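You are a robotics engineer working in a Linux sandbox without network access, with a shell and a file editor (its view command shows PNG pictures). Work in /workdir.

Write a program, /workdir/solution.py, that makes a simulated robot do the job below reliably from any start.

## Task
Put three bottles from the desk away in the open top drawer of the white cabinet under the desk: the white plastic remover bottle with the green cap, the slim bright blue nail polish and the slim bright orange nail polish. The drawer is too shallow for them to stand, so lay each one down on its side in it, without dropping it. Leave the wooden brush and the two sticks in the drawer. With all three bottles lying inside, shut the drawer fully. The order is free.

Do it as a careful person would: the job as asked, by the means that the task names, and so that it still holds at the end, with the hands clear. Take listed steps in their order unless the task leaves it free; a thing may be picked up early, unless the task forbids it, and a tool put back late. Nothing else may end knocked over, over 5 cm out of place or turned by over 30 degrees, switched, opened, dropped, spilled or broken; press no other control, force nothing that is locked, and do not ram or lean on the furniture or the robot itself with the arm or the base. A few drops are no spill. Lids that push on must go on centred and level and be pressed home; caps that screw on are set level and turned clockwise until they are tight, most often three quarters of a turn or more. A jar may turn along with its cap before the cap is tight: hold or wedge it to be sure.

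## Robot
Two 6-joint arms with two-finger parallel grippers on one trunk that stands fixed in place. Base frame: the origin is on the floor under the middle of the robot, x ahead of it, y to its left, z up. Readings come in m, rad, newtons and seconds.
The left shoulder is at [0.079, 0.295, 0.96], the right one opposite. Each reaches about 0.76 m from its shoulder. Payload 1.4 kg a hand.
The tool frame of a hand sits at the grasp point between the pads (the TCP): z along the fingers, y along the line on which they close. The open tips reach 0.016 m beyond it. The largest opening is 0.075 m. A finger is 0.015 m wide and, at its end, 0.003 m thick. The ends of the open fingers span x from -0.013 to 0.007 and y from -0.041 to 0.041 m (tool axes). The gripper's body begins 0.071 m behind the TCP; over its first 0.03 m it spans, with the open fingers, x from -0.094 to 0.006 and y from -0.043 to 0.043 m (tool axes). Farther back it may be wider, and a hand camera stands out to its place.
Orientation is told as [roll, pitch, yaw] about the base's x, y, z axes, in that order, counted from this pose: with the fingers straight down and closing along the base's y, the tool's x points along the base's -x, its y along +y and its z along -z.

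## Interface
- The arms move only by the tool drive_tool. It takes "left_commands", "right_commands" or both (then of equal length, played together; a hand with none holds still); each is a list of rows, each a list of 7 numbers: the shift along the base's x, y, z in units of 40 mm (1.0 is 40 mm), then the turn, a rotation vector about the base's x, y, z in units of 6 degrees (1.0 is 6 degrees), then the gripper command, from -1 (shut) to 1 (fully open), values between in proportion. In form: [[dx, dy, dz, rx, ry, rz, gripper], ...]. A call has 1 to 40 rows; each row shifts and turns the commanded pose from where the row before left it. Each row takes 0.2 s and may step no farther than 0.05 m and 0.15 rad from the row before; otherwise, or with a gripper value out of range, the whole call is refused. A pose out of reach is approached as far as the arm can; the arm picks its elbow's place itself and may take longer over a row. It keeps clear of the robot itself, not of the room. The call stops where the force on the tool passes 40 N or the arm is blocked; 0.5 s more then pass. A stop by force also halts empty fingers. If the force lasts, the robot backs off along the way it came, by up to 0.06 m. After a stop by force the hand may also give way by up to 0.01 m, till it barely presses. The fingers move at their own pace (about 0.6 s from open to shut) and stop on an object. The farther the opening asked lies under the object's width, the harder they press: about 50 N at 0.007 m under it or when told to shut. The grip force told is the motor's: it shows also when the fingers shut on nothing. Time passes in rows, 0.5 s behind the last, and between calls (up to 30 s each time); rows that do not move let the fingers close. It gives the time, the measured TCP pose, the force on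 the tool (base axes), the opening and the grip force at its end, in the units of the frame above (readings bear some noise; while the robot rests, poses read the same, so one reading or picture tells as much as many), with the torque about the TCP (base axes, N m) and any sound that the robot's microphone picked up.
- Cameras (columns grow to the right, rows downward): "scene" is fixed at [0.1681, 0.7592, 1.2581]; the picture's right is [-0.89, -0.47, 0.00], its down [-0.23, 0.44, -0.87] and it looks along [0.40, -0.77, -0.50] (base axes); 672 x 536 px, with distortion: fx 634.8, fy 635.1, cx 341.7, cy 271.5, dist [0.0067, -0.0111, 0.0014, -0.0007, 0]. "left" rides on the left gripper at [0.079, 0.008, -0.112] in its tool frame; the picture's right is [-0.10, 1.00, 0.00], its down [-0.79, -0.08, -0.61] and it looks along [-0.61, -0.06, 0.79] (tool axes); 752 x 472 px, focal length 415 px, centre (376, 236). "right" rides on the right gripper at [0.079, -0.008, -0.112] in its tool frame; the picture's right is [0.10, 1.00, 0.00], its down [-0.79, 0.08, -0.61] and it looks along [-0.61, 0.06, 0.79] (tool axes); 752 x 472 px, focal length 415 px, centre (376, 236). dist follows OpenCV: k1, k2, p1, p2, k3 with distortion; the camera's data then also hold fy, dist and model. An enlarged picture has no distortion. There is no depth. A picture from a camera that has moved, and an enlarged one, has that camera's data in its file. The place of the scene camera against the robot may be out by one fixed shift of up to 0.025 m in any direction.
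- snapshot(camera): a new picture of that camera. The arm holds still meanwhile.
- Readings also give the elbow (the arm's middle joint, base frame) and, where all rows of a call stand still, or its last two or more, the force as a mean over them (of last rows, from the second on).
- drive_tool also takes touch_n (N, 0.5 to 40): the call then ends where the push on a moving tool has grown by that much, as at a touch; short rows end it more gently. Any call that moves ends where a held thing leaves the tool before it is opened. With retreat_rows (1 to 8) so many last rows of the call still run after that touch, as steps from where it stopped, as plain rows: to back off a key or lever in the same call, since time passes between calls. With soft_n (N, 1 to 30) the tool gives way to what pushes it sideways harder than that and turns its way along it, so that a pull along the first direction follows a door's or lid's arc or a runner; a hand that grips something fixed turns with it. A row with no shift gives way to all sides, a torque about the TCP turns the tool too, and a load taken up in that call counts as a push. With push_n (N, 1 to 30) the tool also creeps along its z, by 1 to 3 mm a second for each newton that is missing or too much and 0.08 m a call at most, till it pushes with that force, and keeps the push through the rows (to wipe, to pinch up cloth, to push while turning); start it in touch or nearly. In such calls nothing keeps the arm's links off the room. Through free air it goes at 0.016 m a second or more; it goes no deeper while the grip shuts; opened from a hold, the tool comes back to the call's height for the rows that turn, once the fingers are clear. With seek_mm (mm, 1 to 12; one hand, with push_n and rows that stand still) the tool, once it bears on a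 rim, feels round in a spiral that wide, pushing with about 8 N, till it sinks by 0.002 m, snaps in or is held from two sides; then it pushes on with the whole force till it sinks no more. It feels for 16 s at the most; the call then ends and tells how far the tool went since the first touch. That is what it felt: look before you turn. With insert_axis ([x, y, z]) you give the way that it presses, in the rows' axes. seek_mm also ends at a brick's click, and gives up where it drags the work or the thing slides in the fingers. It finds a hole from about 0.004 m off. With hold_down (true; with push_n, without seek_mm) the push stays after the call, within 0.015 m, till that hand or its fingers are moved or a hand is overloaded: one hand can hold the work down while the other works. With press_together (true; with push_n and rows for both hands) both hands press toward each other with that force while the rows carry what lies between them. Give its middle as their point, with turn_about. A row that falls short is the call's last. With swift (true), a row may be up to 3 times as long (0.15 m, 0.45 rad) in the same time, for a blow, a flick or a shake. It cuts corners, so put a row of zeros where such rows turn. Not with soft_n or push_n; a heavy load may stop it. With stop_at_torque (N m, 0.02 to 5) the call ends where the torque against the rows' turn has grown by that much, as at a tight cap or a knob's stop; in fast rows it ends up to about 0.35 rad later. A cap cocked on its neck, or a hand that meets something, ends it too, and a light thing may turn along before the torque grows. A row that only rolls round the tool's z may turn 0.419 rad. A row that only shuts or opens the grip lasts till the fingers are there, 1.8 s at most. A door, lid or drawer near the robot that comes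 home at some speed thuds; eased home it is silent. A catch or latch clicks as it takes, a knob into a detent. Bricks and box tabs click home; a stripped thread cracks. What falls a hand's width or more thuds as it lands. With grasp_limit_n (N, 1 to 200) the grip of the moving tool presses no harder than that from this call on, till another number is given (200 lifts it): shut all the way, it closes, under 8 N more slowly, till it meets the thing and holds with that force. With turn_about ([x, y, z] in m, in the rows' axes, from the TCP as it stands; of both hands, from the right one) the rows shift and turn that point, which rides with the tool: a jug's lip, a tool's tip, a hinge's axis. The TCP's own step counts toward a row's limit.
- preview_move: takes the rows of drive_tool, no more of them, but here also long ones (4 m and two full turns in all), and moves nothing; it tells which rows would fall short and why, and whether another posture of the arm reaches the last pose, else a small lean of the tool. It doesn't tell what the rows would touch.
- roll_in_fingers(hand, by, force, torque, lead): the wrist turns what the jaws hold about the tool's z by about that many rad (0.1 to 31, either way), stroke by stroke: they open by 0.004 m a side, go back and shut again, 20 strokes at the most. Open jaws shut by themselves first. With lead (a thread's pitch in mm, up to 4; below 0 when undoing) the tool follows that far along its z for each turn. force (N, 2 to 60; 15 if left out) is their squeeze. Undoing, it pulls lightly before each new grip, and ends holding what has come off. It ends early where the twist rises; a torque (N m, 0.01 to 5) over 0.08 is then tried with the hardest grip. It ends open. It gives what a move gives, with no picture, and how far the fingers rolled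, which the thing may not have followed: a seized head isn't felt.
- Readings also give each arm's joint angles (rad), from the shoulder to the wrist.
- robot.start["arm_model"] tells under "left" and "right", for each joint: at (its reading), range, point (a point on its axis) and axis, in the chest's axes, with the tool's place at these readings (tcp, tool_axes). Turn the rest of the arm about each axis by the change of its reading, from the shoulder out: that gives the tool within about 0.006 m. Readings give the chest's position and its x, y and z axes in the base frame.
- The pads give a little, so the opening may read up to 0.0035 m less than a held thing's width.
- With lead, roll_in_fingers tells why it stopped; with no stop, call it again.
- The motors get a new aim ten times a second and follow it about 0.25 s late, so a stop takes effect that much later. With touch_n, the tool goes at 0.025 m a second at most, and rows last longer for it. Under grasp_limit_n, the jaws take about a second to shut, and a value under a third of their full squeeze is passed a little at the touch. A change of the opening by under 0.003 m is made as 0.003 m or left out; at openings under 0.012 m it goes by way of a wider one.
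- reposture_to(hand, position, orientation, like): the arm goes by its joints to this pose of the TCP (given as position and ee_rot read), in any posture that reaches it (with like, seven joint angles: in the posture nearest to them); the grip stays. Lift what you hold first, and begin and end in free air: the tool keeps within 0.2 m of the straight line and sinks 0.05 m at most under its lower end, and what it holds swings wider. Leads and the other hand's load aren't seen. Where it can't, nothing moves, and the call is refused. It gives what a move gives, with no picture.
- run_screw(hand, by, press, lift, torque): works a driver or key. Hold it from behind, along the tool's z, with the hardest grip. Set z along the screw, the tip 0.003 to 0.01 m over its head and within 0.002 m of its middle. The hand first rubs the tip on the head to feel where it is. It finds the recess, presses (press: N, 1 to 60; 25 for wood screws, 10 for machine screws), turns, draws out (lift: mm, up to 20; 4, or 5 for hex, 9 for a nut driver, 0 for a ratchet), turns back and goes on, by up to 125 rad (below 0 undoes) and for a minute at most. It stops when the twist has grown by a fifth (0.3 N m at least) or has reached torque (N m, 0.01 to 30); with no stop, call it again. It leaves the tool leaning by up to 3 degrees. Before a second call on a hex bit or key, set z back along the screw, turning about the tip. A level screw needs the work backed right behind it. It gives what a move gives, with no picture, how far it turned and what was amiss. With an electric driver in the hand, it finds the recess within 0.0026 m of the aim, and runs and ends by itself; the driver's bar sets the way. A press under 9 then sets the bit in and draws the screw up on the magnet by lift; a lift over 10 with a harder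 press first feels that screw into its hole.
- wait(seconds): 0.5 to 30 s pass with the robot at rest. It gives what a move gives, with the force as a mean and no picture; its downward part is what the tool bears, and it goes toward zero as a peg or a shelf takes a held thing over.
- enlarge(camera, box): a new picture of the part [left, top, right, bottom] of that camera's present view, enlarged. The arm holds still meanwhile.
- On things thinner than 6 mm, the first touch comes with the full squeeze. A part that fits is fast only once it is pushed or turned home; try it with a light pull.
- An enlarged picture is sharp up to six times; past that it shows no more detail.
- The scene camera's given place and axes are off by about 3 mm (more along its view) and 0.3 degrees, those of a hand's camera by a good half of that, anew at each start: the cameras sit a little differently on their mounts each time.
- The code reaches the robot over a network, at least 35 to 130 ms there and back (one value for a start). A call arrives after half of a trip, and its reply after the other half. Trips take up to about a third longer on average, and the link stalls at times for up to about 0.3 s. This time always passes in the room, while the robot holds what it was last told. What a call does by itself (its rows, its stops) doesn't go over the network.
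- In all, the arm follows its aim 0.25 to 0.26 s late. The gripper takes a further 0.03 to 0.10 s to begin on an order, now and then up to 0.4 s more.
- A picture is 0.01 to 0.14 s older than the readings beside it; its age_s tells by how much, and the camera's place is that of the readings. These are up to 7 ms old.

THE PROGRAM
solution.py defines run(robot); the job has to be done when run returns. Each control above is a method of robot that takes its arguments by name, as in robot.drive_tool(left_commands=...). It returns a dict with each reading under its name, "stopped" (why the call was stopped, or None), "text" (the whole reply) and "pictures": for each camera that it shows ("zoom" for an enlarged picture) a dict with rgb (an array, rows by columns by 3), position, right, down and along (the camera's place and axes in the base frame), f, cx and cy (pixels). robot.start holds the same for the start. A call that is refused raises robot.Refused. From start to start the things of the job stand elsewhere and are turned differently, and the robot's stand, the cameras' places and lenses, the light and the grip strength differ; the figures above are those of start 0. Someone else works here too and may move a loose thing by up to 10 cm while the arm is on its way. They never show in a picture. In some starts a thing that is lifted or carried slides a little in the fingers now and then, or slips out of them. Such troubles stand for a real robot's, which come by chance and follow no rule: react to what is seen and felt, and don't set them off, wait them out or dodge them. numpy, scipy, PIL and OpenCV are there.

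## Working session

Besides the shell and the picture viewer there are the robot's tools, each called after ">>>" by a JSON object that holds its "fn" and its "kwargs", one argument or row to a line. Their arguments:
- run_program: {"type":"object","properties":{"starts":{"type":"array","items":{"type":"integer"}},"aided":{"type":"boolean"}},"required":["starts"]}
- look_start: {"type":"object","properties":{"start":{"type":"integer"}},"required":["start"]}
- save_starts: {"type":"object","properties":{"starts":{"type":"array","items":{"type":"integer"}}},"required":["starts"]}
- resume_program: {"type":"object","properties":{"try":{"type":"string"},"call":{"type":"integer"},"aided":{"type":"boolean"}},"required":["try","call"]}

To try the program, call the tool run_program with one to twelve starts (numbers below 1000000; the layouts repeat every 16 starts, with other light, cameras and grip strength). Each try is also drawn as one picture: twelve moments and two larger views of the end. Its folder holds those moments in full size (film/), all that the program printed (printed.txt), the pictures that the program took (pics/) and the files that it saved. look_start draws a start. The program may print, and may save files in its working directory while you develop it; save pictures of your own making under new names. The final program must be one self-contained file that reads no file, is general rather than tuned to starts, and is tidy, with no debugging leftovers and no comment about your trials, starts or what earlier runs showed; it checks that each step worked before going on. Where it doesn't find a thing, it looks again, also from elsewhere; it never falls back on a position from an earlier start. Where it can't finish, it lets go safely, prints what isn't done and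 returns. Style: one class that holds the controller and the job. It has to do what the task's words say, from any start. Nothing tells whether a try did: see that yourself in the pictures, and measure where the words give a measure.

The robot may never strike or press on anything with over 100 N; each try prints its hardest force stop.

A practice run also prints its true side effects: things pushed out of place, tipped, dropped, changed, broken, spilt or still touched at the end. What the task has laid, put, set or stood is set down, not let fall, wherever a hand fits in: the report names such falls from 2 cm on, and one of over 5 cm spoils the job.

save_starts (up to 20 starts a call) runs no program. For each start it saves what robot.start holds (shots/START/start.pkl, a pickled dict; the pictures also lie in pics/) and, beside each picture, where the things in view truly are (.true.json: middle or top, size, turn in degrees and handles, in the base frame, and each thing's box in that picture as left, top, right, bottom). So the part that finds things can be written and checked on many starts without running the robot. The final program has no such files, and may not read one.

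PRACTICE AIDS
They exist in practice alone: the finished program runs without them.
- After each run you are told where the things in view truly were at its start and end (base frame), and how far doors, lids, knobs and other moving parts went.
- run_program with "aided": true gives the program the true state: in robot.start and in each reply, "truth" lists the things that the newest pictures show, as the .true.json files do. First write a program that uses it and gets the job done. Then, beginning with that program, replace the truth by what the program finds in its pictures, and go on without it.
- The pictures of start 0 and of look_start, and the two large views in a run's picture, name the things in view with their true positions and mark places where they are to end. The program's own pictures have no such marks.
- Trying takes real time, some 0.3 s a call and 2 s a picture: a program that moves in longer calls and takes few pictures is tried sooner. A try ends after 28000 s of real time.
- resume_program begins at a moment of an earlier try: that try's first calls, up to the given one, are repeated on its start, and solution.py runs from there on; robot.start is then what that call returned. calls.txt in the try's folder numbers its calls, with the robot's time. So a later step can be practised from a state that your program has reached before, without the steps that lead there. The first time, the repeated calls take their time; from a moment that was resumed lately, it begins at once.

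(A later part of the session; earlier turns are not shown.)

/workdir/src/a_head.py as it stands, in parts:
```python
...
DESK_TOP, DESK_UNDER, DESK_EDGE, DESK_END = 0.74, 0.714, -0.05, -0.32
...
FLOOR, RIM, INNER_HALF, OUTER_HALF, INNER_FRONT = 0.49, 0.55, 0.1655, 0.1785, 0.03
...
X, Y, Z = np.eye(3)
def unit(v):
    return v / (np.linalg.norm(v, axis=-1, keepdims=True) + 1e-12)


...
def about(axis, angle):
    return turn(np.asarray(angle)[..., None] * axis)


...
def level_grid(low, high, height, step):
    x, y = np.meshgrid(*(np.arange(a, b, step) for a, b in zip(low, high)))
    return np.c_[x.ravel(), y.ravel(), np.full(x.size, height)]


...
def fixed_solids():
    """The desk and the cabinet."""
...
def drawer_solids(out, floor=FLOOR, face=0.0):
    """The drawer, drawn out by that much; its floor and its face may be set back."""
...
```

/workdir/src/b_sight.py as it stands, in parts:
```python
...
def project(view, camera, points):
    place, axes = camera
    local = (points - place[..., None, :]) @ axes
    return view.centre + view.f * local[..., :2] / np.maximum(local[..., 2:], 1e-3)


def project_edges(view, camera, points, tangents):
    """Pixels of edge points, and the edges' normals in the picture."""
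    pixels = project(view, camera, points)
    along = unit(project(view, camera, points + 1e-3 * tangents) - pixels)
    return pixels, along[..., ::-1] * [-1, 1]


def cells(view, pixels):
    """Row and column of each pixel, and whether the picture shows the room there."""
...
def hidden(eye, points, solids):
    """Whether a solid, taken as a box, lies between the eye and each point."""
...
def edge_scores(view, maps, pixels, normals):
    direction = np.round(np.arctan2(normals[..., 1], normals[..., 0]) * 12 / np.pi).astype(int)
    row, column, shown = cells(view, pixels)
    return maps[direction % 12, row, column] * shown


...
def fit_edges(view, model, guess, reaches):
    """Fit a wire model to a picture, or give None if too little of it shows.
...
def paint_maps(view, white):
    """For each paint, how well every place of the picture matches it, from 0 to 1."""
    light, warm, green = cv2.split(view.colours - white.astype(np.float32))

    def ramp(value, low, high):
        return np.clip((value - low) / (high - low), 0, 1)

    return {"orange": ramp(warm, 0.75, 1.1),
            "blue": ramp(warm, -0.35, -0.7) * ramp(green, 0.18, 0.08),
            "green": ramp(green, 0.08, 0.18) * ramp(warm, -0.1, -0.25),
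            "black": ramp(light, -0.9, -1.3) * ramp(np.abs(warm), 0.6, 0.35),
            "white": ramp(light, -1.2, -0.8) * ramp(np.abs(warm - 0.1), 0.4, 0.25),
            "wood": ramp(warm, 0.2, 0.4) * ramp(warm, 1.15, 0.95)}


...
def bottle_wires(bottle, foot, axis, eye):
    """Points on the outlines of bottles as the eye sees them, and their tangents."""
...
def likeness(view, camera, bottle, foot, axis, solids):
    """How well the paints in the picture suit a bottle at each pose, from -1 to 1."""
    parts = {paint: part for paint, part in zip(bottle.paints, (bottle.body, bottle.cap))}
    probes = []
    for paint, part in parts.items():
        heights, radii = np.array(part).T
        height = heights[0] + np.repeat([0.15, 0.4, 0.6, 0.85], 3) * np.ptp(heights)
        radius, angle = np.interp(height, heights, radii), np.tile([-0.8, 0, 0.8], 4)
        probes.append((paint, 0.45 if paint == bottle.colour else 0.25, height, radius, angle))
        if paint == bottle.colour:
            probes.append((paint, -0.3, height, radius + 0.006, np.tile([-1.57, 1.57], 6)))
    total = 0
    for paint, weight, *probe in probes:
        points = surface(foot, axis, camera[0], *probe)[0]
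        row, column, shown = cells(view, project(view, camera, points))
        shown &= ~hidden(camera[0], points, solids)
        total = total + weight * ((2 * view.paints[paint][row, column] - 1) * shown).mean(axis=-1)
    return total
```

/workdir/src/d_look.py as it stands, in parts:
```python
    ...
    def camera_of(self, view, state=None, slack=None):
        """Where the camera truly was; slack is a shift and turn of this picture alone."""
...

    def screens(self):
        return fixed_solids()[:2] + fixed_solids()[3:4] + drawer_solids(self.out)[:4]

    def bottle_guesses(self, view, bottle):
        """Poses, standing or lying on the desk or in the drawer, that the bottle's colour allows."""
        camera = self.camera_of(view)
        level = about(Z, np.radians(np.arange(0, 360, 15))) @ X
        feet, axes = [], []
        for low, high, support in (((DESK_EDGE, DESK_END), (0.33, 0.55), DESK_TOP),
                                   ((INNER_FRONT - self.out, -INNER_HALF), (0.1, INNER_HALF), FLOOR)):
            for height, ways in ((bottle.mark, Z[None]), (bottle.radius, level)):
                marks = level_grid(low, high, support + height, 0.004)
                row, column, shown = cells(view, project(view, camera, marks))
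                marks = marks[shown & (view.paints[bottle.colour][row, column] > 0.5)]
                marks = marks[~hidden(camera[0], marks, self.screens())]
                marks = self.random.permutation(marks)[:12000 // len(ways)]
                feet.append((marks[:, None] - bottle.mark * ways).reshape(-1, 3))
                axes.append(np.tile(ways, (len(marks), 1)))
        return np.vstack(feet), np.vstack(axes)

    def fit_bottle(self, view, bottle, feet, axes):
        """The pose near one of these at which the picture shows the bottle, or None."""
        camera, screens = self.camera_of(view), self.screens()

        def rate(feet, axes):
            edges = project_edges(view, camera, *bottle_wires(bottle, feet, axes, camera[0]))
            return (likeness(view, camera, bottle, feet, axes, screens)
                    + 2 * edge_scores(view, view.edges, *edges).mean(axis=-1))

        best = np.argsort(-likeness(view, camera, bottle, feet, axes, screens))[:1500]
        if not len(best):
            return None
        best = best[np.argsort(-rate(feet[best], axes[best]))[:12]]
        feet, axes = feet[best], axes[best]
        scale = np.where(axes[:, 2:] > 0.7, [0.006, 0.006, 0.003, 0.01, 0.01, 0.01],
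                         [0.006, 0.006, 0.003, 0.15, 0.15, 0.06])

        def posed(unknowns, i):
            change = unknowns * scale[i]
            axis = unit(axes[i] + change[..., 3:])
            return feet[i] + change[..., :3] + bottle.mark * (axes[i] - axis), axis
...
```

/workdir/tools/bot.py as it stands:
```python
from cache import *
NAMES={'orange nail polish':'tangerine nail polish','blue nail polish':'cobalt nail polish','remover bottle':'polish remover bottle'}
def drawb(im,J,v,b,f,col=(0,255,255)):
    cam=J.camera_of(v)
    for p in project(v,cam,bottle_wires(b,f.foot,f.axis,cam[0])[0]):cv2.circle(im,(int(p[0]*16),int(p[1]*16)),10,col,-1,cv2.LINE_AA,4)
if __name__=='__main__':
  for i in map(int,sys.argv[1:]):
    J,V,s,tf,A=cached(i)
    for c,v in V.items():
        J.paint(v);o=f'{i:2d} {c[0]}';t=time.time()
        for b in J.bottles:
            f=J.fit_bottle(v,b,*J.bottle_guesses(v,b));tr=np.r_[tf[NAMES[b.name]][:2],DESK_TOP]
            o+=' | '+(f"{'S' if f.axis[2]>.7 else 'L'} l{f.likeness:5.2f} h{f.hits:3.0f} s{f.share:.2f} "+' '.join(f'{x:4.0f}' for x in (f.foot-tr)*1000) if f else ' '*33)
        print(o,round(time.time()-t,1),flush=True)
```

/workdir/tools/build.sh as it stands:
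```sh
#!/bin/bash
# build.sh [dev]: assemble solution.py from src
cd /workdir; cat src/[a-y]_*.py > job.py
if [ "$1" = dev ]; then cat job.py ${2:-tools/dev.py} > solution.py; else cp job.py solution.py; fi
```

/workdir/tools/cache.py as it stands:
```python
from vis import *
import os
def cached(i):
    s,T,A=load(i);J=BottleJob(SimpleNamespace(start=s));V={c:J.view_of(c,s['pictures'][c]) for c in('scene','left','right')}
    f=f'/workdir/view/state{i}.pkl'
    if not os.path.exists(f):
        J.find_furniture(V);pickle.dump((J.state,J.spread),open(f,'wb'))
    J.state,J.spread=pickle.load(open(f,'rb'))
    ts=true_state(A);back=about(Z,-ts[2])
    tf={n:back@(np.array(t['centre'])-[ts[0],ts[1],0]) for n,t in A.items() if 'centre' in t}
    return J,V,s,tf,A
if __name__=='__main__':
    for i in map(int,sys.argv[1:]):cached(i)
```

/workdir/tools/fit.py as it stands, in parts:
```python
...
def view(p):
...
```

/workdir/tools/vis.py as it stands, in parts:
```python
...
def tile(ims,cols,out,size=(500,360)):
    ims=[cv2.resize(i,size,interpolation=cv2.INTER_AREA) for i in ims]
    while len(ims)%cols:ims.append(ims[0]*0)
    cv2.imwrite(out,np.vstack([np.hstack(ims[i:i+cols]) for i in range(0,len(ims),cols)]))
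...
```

View /workdir/view/a.png

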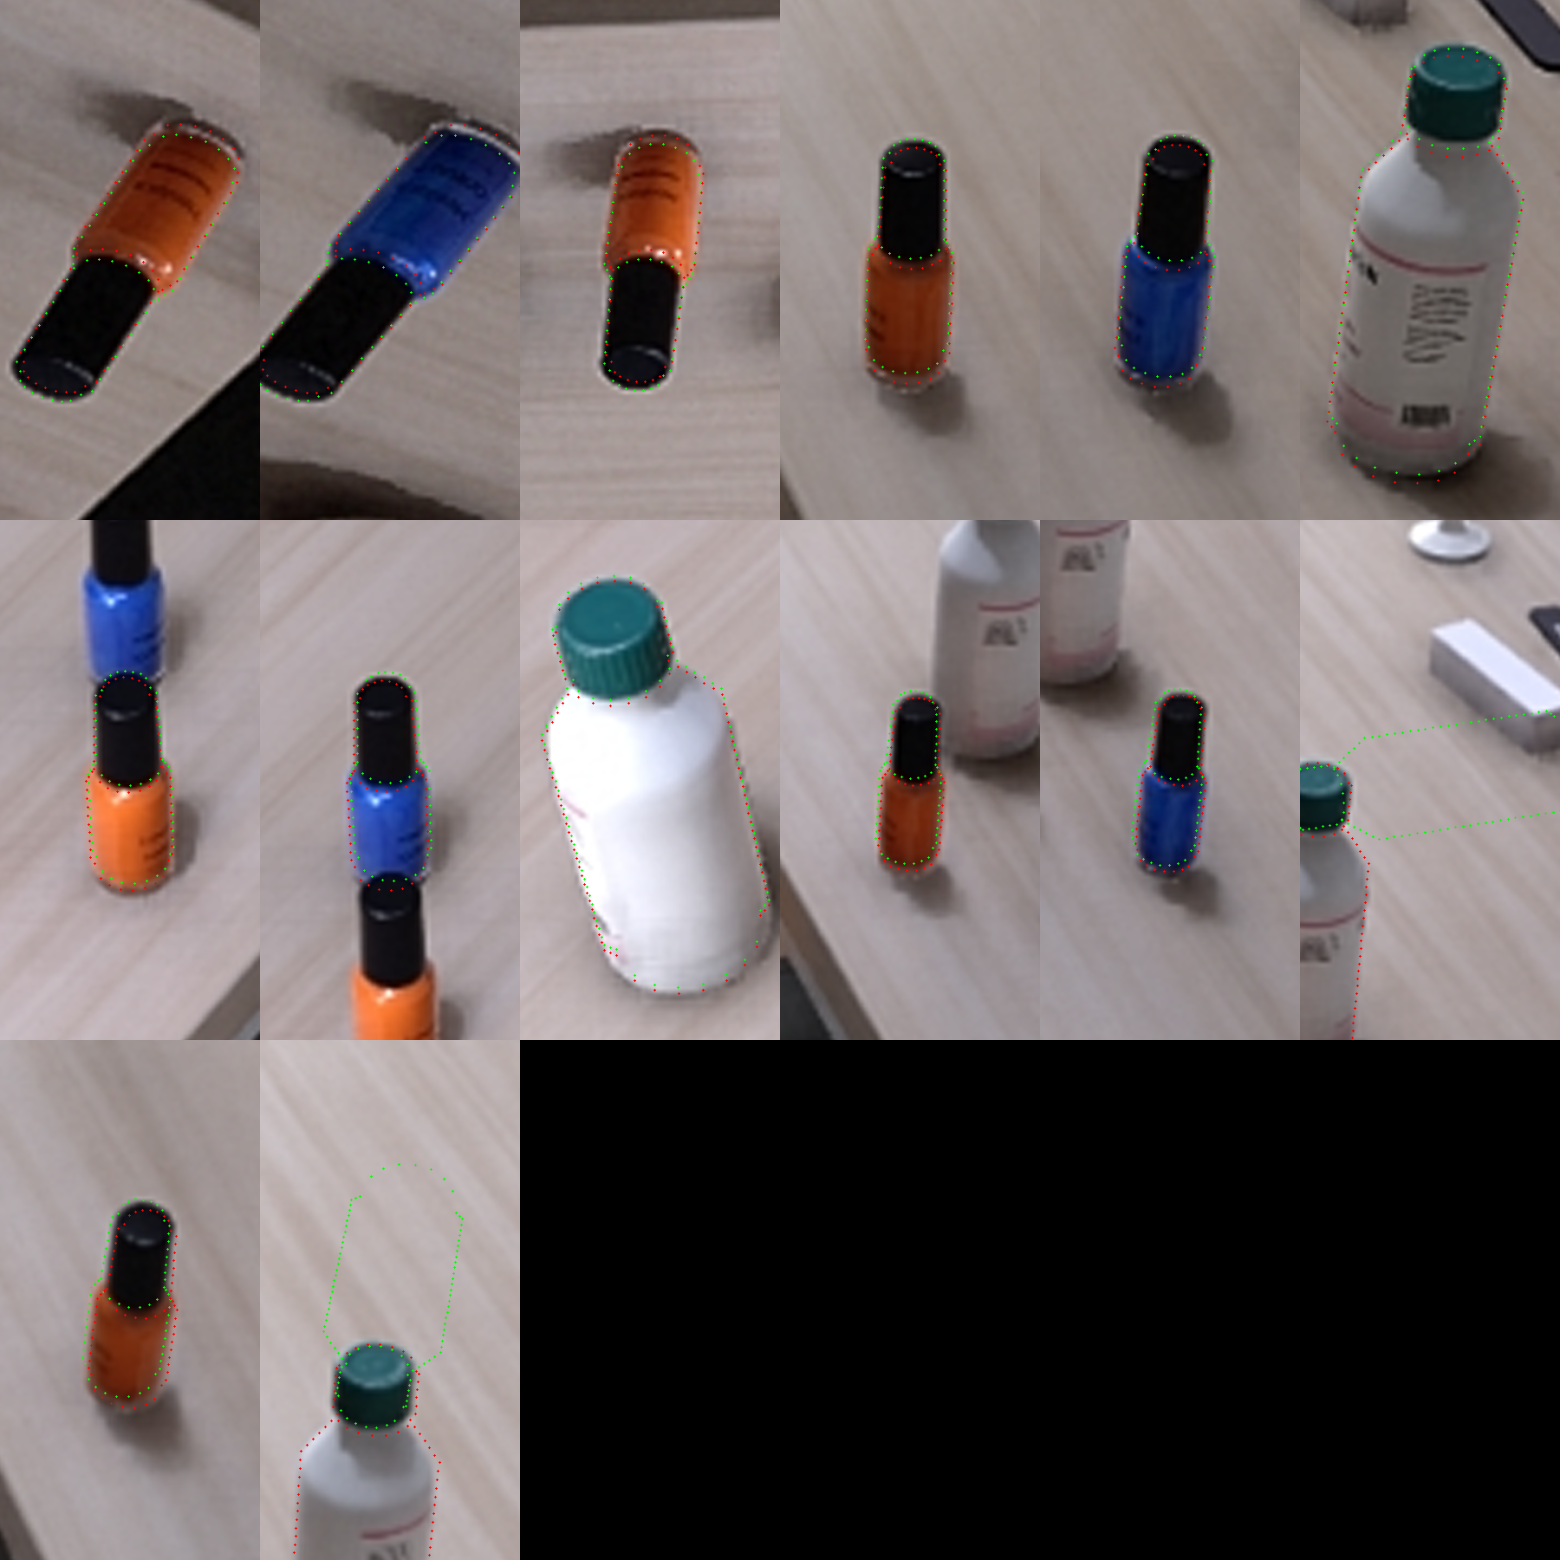

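```bash
cd /workdir && python3 - <<'E'
p='/workdir/src/d_look.py';s=open(p).read()
a=s.index("    def screens(self):")
s=s[:a]+'''    def screens(self):
        """The parts of the furniture that may hide a thing."""
        return [fixed_solids()[i] for i in (0, 1, 3)] + drawer_solids(self.out)[:4]

    def bottle_guesses(self, view, bottle):
        """For each stance on the desk and in the drawer, the poses that the colour allows."""
        camera = self.camera_of(view)
        level = about(Z, np.radians(np.arange(0, 360, 15))) @ X
        for low, high, support in (((DESK_EDGE, DESK_END), (0.33, 0.55), DESK_TOP),
                                   ((INNER_FRONT - self.out, -INNER_HALF), (0.1, INNER_HALF), FLOOR)):
            for height, ways in ((bottle.mark, Z[None]), (bottle.radius, level)):
                marks = level_grid(low, high, support + height, 0.004)
                row, column, shown = cells(view, project(view, camera, marks))
                marks = marks[shown & (view.paints[bottle.colour][row, column] > 0.5)]
                marks = marks[~hidden(camera[0], marks, self.screens())]
                marks = self.random.permutation(marks)[:12000 // len(ways)]
                if len(marks):
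                    yield ((marks[:, None] - bottle.mark * ways).reshape(-1, 3),
                           np.tile(ways, (len(marks), 1)))

    def fit_bottle(self, view, bottle, feet, axes, scale):
        """The pose near one of these, within about scale, that suits the picture best."""
        camera, screens = self.camera_of(view), self.screens()

        def rate(feet, axes):
            edges = project_edges(view, camera, *bottle_wires(bottle, feet, axes, camera[0]))
            return (likeness(view, camera, bottle, feet, axes, screens)
                    + 4 * edge_scores(view, view.edges, *edges).mean(axis=-1))

        def posed(unknowns, i):
            change = unknowns @ scale.T
            axis = unit(axes[i] + change[..., 3:])
            return feet[i] + change[..., :3] + bottle.mark * (axes[i] - axis), axis

        def model(unknowns):
            return camera, *bottle_wires(bottle, *posed(unknowns, origin[0]), camera[0]), screens

        origin = np.argsort(-likeness(view, camera, bottle, feet, axes, screens))[:1500]
        origin = np.resize(origin[np.argsort(-rate(feet[origin], axes[origin]))], 12)
        unknowns = np.zeros((12, scale.shape[1]))
        for width in (0.8, 0.4, 0.2):
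            noise = self.random.normal(size=(30, *unknowns.shape)) * width
            unknowns = np.vstack([unknowns, *(unknowns + noise)])
            origin = np.tile(origin, 31)
            keep = np.argsort(0.01 * (unknowns ** 2).sum(axis=1) - rate(*posed(unknowns, origin)))[:12]
            unknowns, origin = unknowns[keep], origin[keep]
        fit = fit_edges(view, model, unknowns[0], (3, 2, 2))
        if fit is None:
            return None
        foot, axis = posed(fit.unknowns, origin[0])
        return SimpleNamespace(foot=foot, axis=axis, rating=rate(foot, axis), share=fit.share,
                               likeness=likeness(view, camera, bottle, foot, axis, screens))

    def find_bottle(self, view, bottle):
        """The bottle's pose in a picture, or None. In doubt, it is taken to be as it was."""
        fits = []
        for feet, axes in self.bottle_guesses(view, bottle):
            standing = axes[0, 2] > 0.7
            scale = np.diag([0.006, 0.006, 0.003] + ([0.01] * 3 if standing else [0.15, 0.15, 0.06]))
            fit = self.fit_bottle(view, bottle, feet, axes, scale)
            if fit:
                was_standing = bottle.foot is None or bottle.axis[2] > 0.7
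                fit.rating += 0.2 * (standing == was_standing)
                fits.append(fit)
        self.last_fits = fits
        fit = max(fits, key=lambda fit: fit.rating, default=None)
        return fit if fit and fit.likeness > 0.5 and fit.share > 0.3 else None
'''
open(p,'w').write(s)
p='/workdir/src/b_sight.py';s=open(p).read()
s=s.replace("ramp(warm, 0.75, 1.1)","ramp(warm, 0.7, 1.0)").replace("ramp(warm, -0.35, -0.7) * ramp(green, 0.18, 0.08)","ramp(warm, -0.3, -0.6) * ramp(green, 0.18, 0.08)")
s=s.replace("np.tile([-0.8, 0, 0.8], 4)","np.tile([-0.6, 0, 0.6], 4)").replace("ramp(light, -1.2, -0.8)","ramp(light, -1.4, -1.0)")
s=s.replace('''    parts = {paint: part for paint, part in zip(bottle.paints, (bottle.body, bottle.cap))}
    probes = []
    for paint, part in parts.items():''','''    probes = []
    for paint, part in zip(bottle.paints, (bottle.body, bottle.cap)):''')
open(p,'w').write(s)
p='/workdir/tools/bot.py';s=open(p).read()
s=s.replace("f=J.fit_bottle(v,b,*J.bottle_guesses(v,b))","f=J.find_bottle(v,b)").replace("h{f.hits:3.0f}","r{f.rating:4.2f}").replace("' '*33","' '*34")
open(p,'w').write(s)
E
tools/build.sh && export OMP_NUM_THREADS=1 OPENBLAS_NUM_THREADS=1; (python3 tools/bot.py $(seq 16 31) > /tmp/b.txt &  python3 tools/bot.py $(seq 0 15) >/tmp/a.txt; wait; cat /tmp/a.txt /tmp/b.txt | grep -E '^.. s|L l')
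```

```text
 0 s | S l 1.00 r2.50 s0.55    3   -5    0 |                                    | S l 0.77 r2.06 s0.64   -0    0   -1 0.8
 1 s | S l 1.00 r2.90 s0.63   -1   -2    1 | S l 0.96 r2.81 s0.57    1   -1    1 | S l 0.77 r2.01 s0.55   -2    4   -1 0.7
 2 s | S l 1.00 r2.71 s0.65    1    5   -1 | S l 0.99 r2.90 s0.60    2    3   -0 | S l 0.77 r2.17 s0.62    0    2   -1 0.7
 3 s | S l 1.00 r2.75 s0.58    1    5   -1 | S l 0.88 r2.48 s0.52   -0    3    0 | S l 0.80 r2.07 s0.55    3    4   -0 0.7
 4 s | S l 0.94 r2.76 s0.51    1    0    0 | S l 1.00 r2.71 s0.55    4    3   -0 | S l 0.93 r1.91 s0.50    5    4   -1 0.8
 5 s | S l 0.85 r2.70 s0.65   -1   -2   -0 | S l 1.00 r2.84 s0.64   -0   -4    0 | S l 0.96 r2.25 s0.54    1   -3    0 0.7
 6 s | S l 0.98 r2.90 s0.57   -1    5   -1 | S l 0.95 r2.75 s0.51   -1    5   -1 | S l 0.95 r2.15 s0.46    1    5   -0 0.7
 7 s | S l 0.91 r2.67 s0.55   -1    3    1 | S l 0.85 r2.63 s0.53    2    3    0 | S l 0.88 r2.09 s0.50    3    6   -1 0.6
 7 r | S l 0.55 r1.43 s0.85    5    3   -0 | L l 0.73 r1.46 s0.36  -22   -5   12 |                                    0.5
 8 s | S l 1.00 r2.50 s0.66    5   -6   -1 | S l 0.71 r2.12 s0.58    2   -3   -1 | S l 1.00 r2.20 s0.57    3   -3    1 0.9
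 9 s | S l 1.00 r3.13 s0.69    0    4    0 | S l 1.00 r2.96 s0.63    3    4   -1 | S l 0.77 r2.02 s0.50    3    5   -1 0.7
10 s | S l 0.98 r2.78 s0.58    1   -3    1 | S l 0.97 r2.74 s0.54    2   -6   -0 | S l 1.00 r2.22 s0.40    2   -8   -1 0.8
11 s | S l 0.92 r2.52 s0.55    4   -1    1 | S l 1.00 r2.64 s0.53    3   -4   -0 | S l 0.77 r2.02 s0.62   -0    0   -1 0.8
12 s | S l 0.99 r2.67 s0.68    2   -2   -1 | S l 1.00 r2.86 s0.56    3   -3    0 | S l 0.91 r2.32 s0.58    1   -1    0 0.7
13 s | S l 0.98 r2.94 s0.64    1    2    0 | S l 0.99 r2.89 s0.60    2    2   -0 | S l 0.98 r2.31 s0.63    3    9   -1 0.7
14 s | S l 0.92 r2.56 s0.61    2   -4   -1 | S l 0.84 r2.57 s0.57   -2    0    0 | S l 0.85 r2.19 s0.60    0   -1    0 0.7
15 s | S l 1.00 r2.67 s0.62    3    2   -0 | S l 1.00 r2.98 s0.62    4    2   -1 | S l 0.91 r2.05 s0.45    5    3   -1 0.7
16 s | S l 0.96 r2.76 s0.57    3    2    0 | S l 0.94 r2.68 s0.54    3    2    0 | S l 0.97 r2.20 s0.54    3    7   -1 0.7
16 r |                                    | L l 0.67 r1.37 s0.51  -16   -8   13 |                                    0.2
17 s | S l 1.00 r2.51 s0.53    1    4   -1 | S l 1.00 r2.55 s0.55    1    2   -0 | S l 0.81 r2.24 s0.59   -1   -2    1 0.7
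18 s | S l 0.54 r1.91 s0.55    1   -0   -1 | S l 0.78 r2.34 s0.52    1   -7   -1 | S l 0.83 r2.23 s0.64    0   -2   -2 0.7
19 s | S l 1.00 r2.57 s0.56    4    2    0 | S l 0.99 r2.74 s0.52    2    3    1 | S l 0.78 r2.00 s0.42    5    5   -1 0.8
20 s | S l 0.87 r2.44 s0.58   -0   -1   -0 | S l 0.94 r2.58 s0.49    3   -2    0 | S l 0.77 r2.07 s0.64   -1    2   -1 0.7
20 r | L l 0.75 r1.31 s0.38  -27   -9   13 |                                    |                                    0.4
21 s | S l 0.88 r2.58 s0.59   -0    1    1 | S l 0.97 r2.82 s0.62    2   -1    1 | S l 0.97 r2.46 s0.61    1   -1    0 0.8
22 s | S l 1.00 r2.51 s0.57    6   -3   -1 | S l 0.74 r2.10 s0.46    1   -1   -1 | S l 1.00 r2.31 s0.57    4   -2    0 0.7
23 s | S l 0.88 r2.83 s0.69    0   -1   -1 | S l 1.00 r2.94 s0.63    0   -3   -0 | S l 0.95 r2.31 s0.57    0   -1   -0 0.7
23 r |                                    | L l 0.60 r1.30 s0.46  -17   -2   13 |                                    0.4
24 s | S l 0.99 r2.99 s0.70   -0    4   -1 | S l 0.92 r2.82 s0.64    1    4   -1 | S l 0.95 r2.20 s0.45    2    7   -1 0.6
25 s | S l 0.91 r2.73 s0.62    1   -1   -1 | S l 1.00 r2.86 s0.57    0   -3   -1 | S l 0.77 r2.16 s0.58   -0    1   -1 0.7
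26 s | S l 0.91 r2.76 s0.65    0    2    0 | S l 0.91 r2.69 s0.61    0    2    0 | S l 0.99 r2.24 s0.50    1    5   -1 0.6
27 s | S l 1.00 r2.86 s0.56   -0    2    0 | S l 1.00 r2.81 s0.51   -0    0    0 | S l 0.95 r2.14 s0.54    6    9   -0 0.9
28 s | S l 1.00 r2.66 s0.55    1    4    0 | S l 0.98 r2.75 s0.53    3    2    0 | S l 0.99 r2.27 s0.57    6   10   -1 0.7
29 s | S l 1.00 r2.94 s0.58    4    4   -0 | S l 1.00 r2.83 s0.56    3    5    0 | S l 0.89 r2.01 s0.55    7    8    0 0.8
30 s | S l 1.00 r2.73 s0.54    1    4    1 | S l 1.00 r2.81 s0.53    1    4    0 | S l 0.83 r2.18 s0.56   -0    3    0 0.7
31 s | S l 0.99 r2.64 s0.54    2    6   -1 | S l 0.98 r2.81 s0.50    1    3    0 | S l 0.90 r2.18 s0.44    3    6   -0 0.7
```

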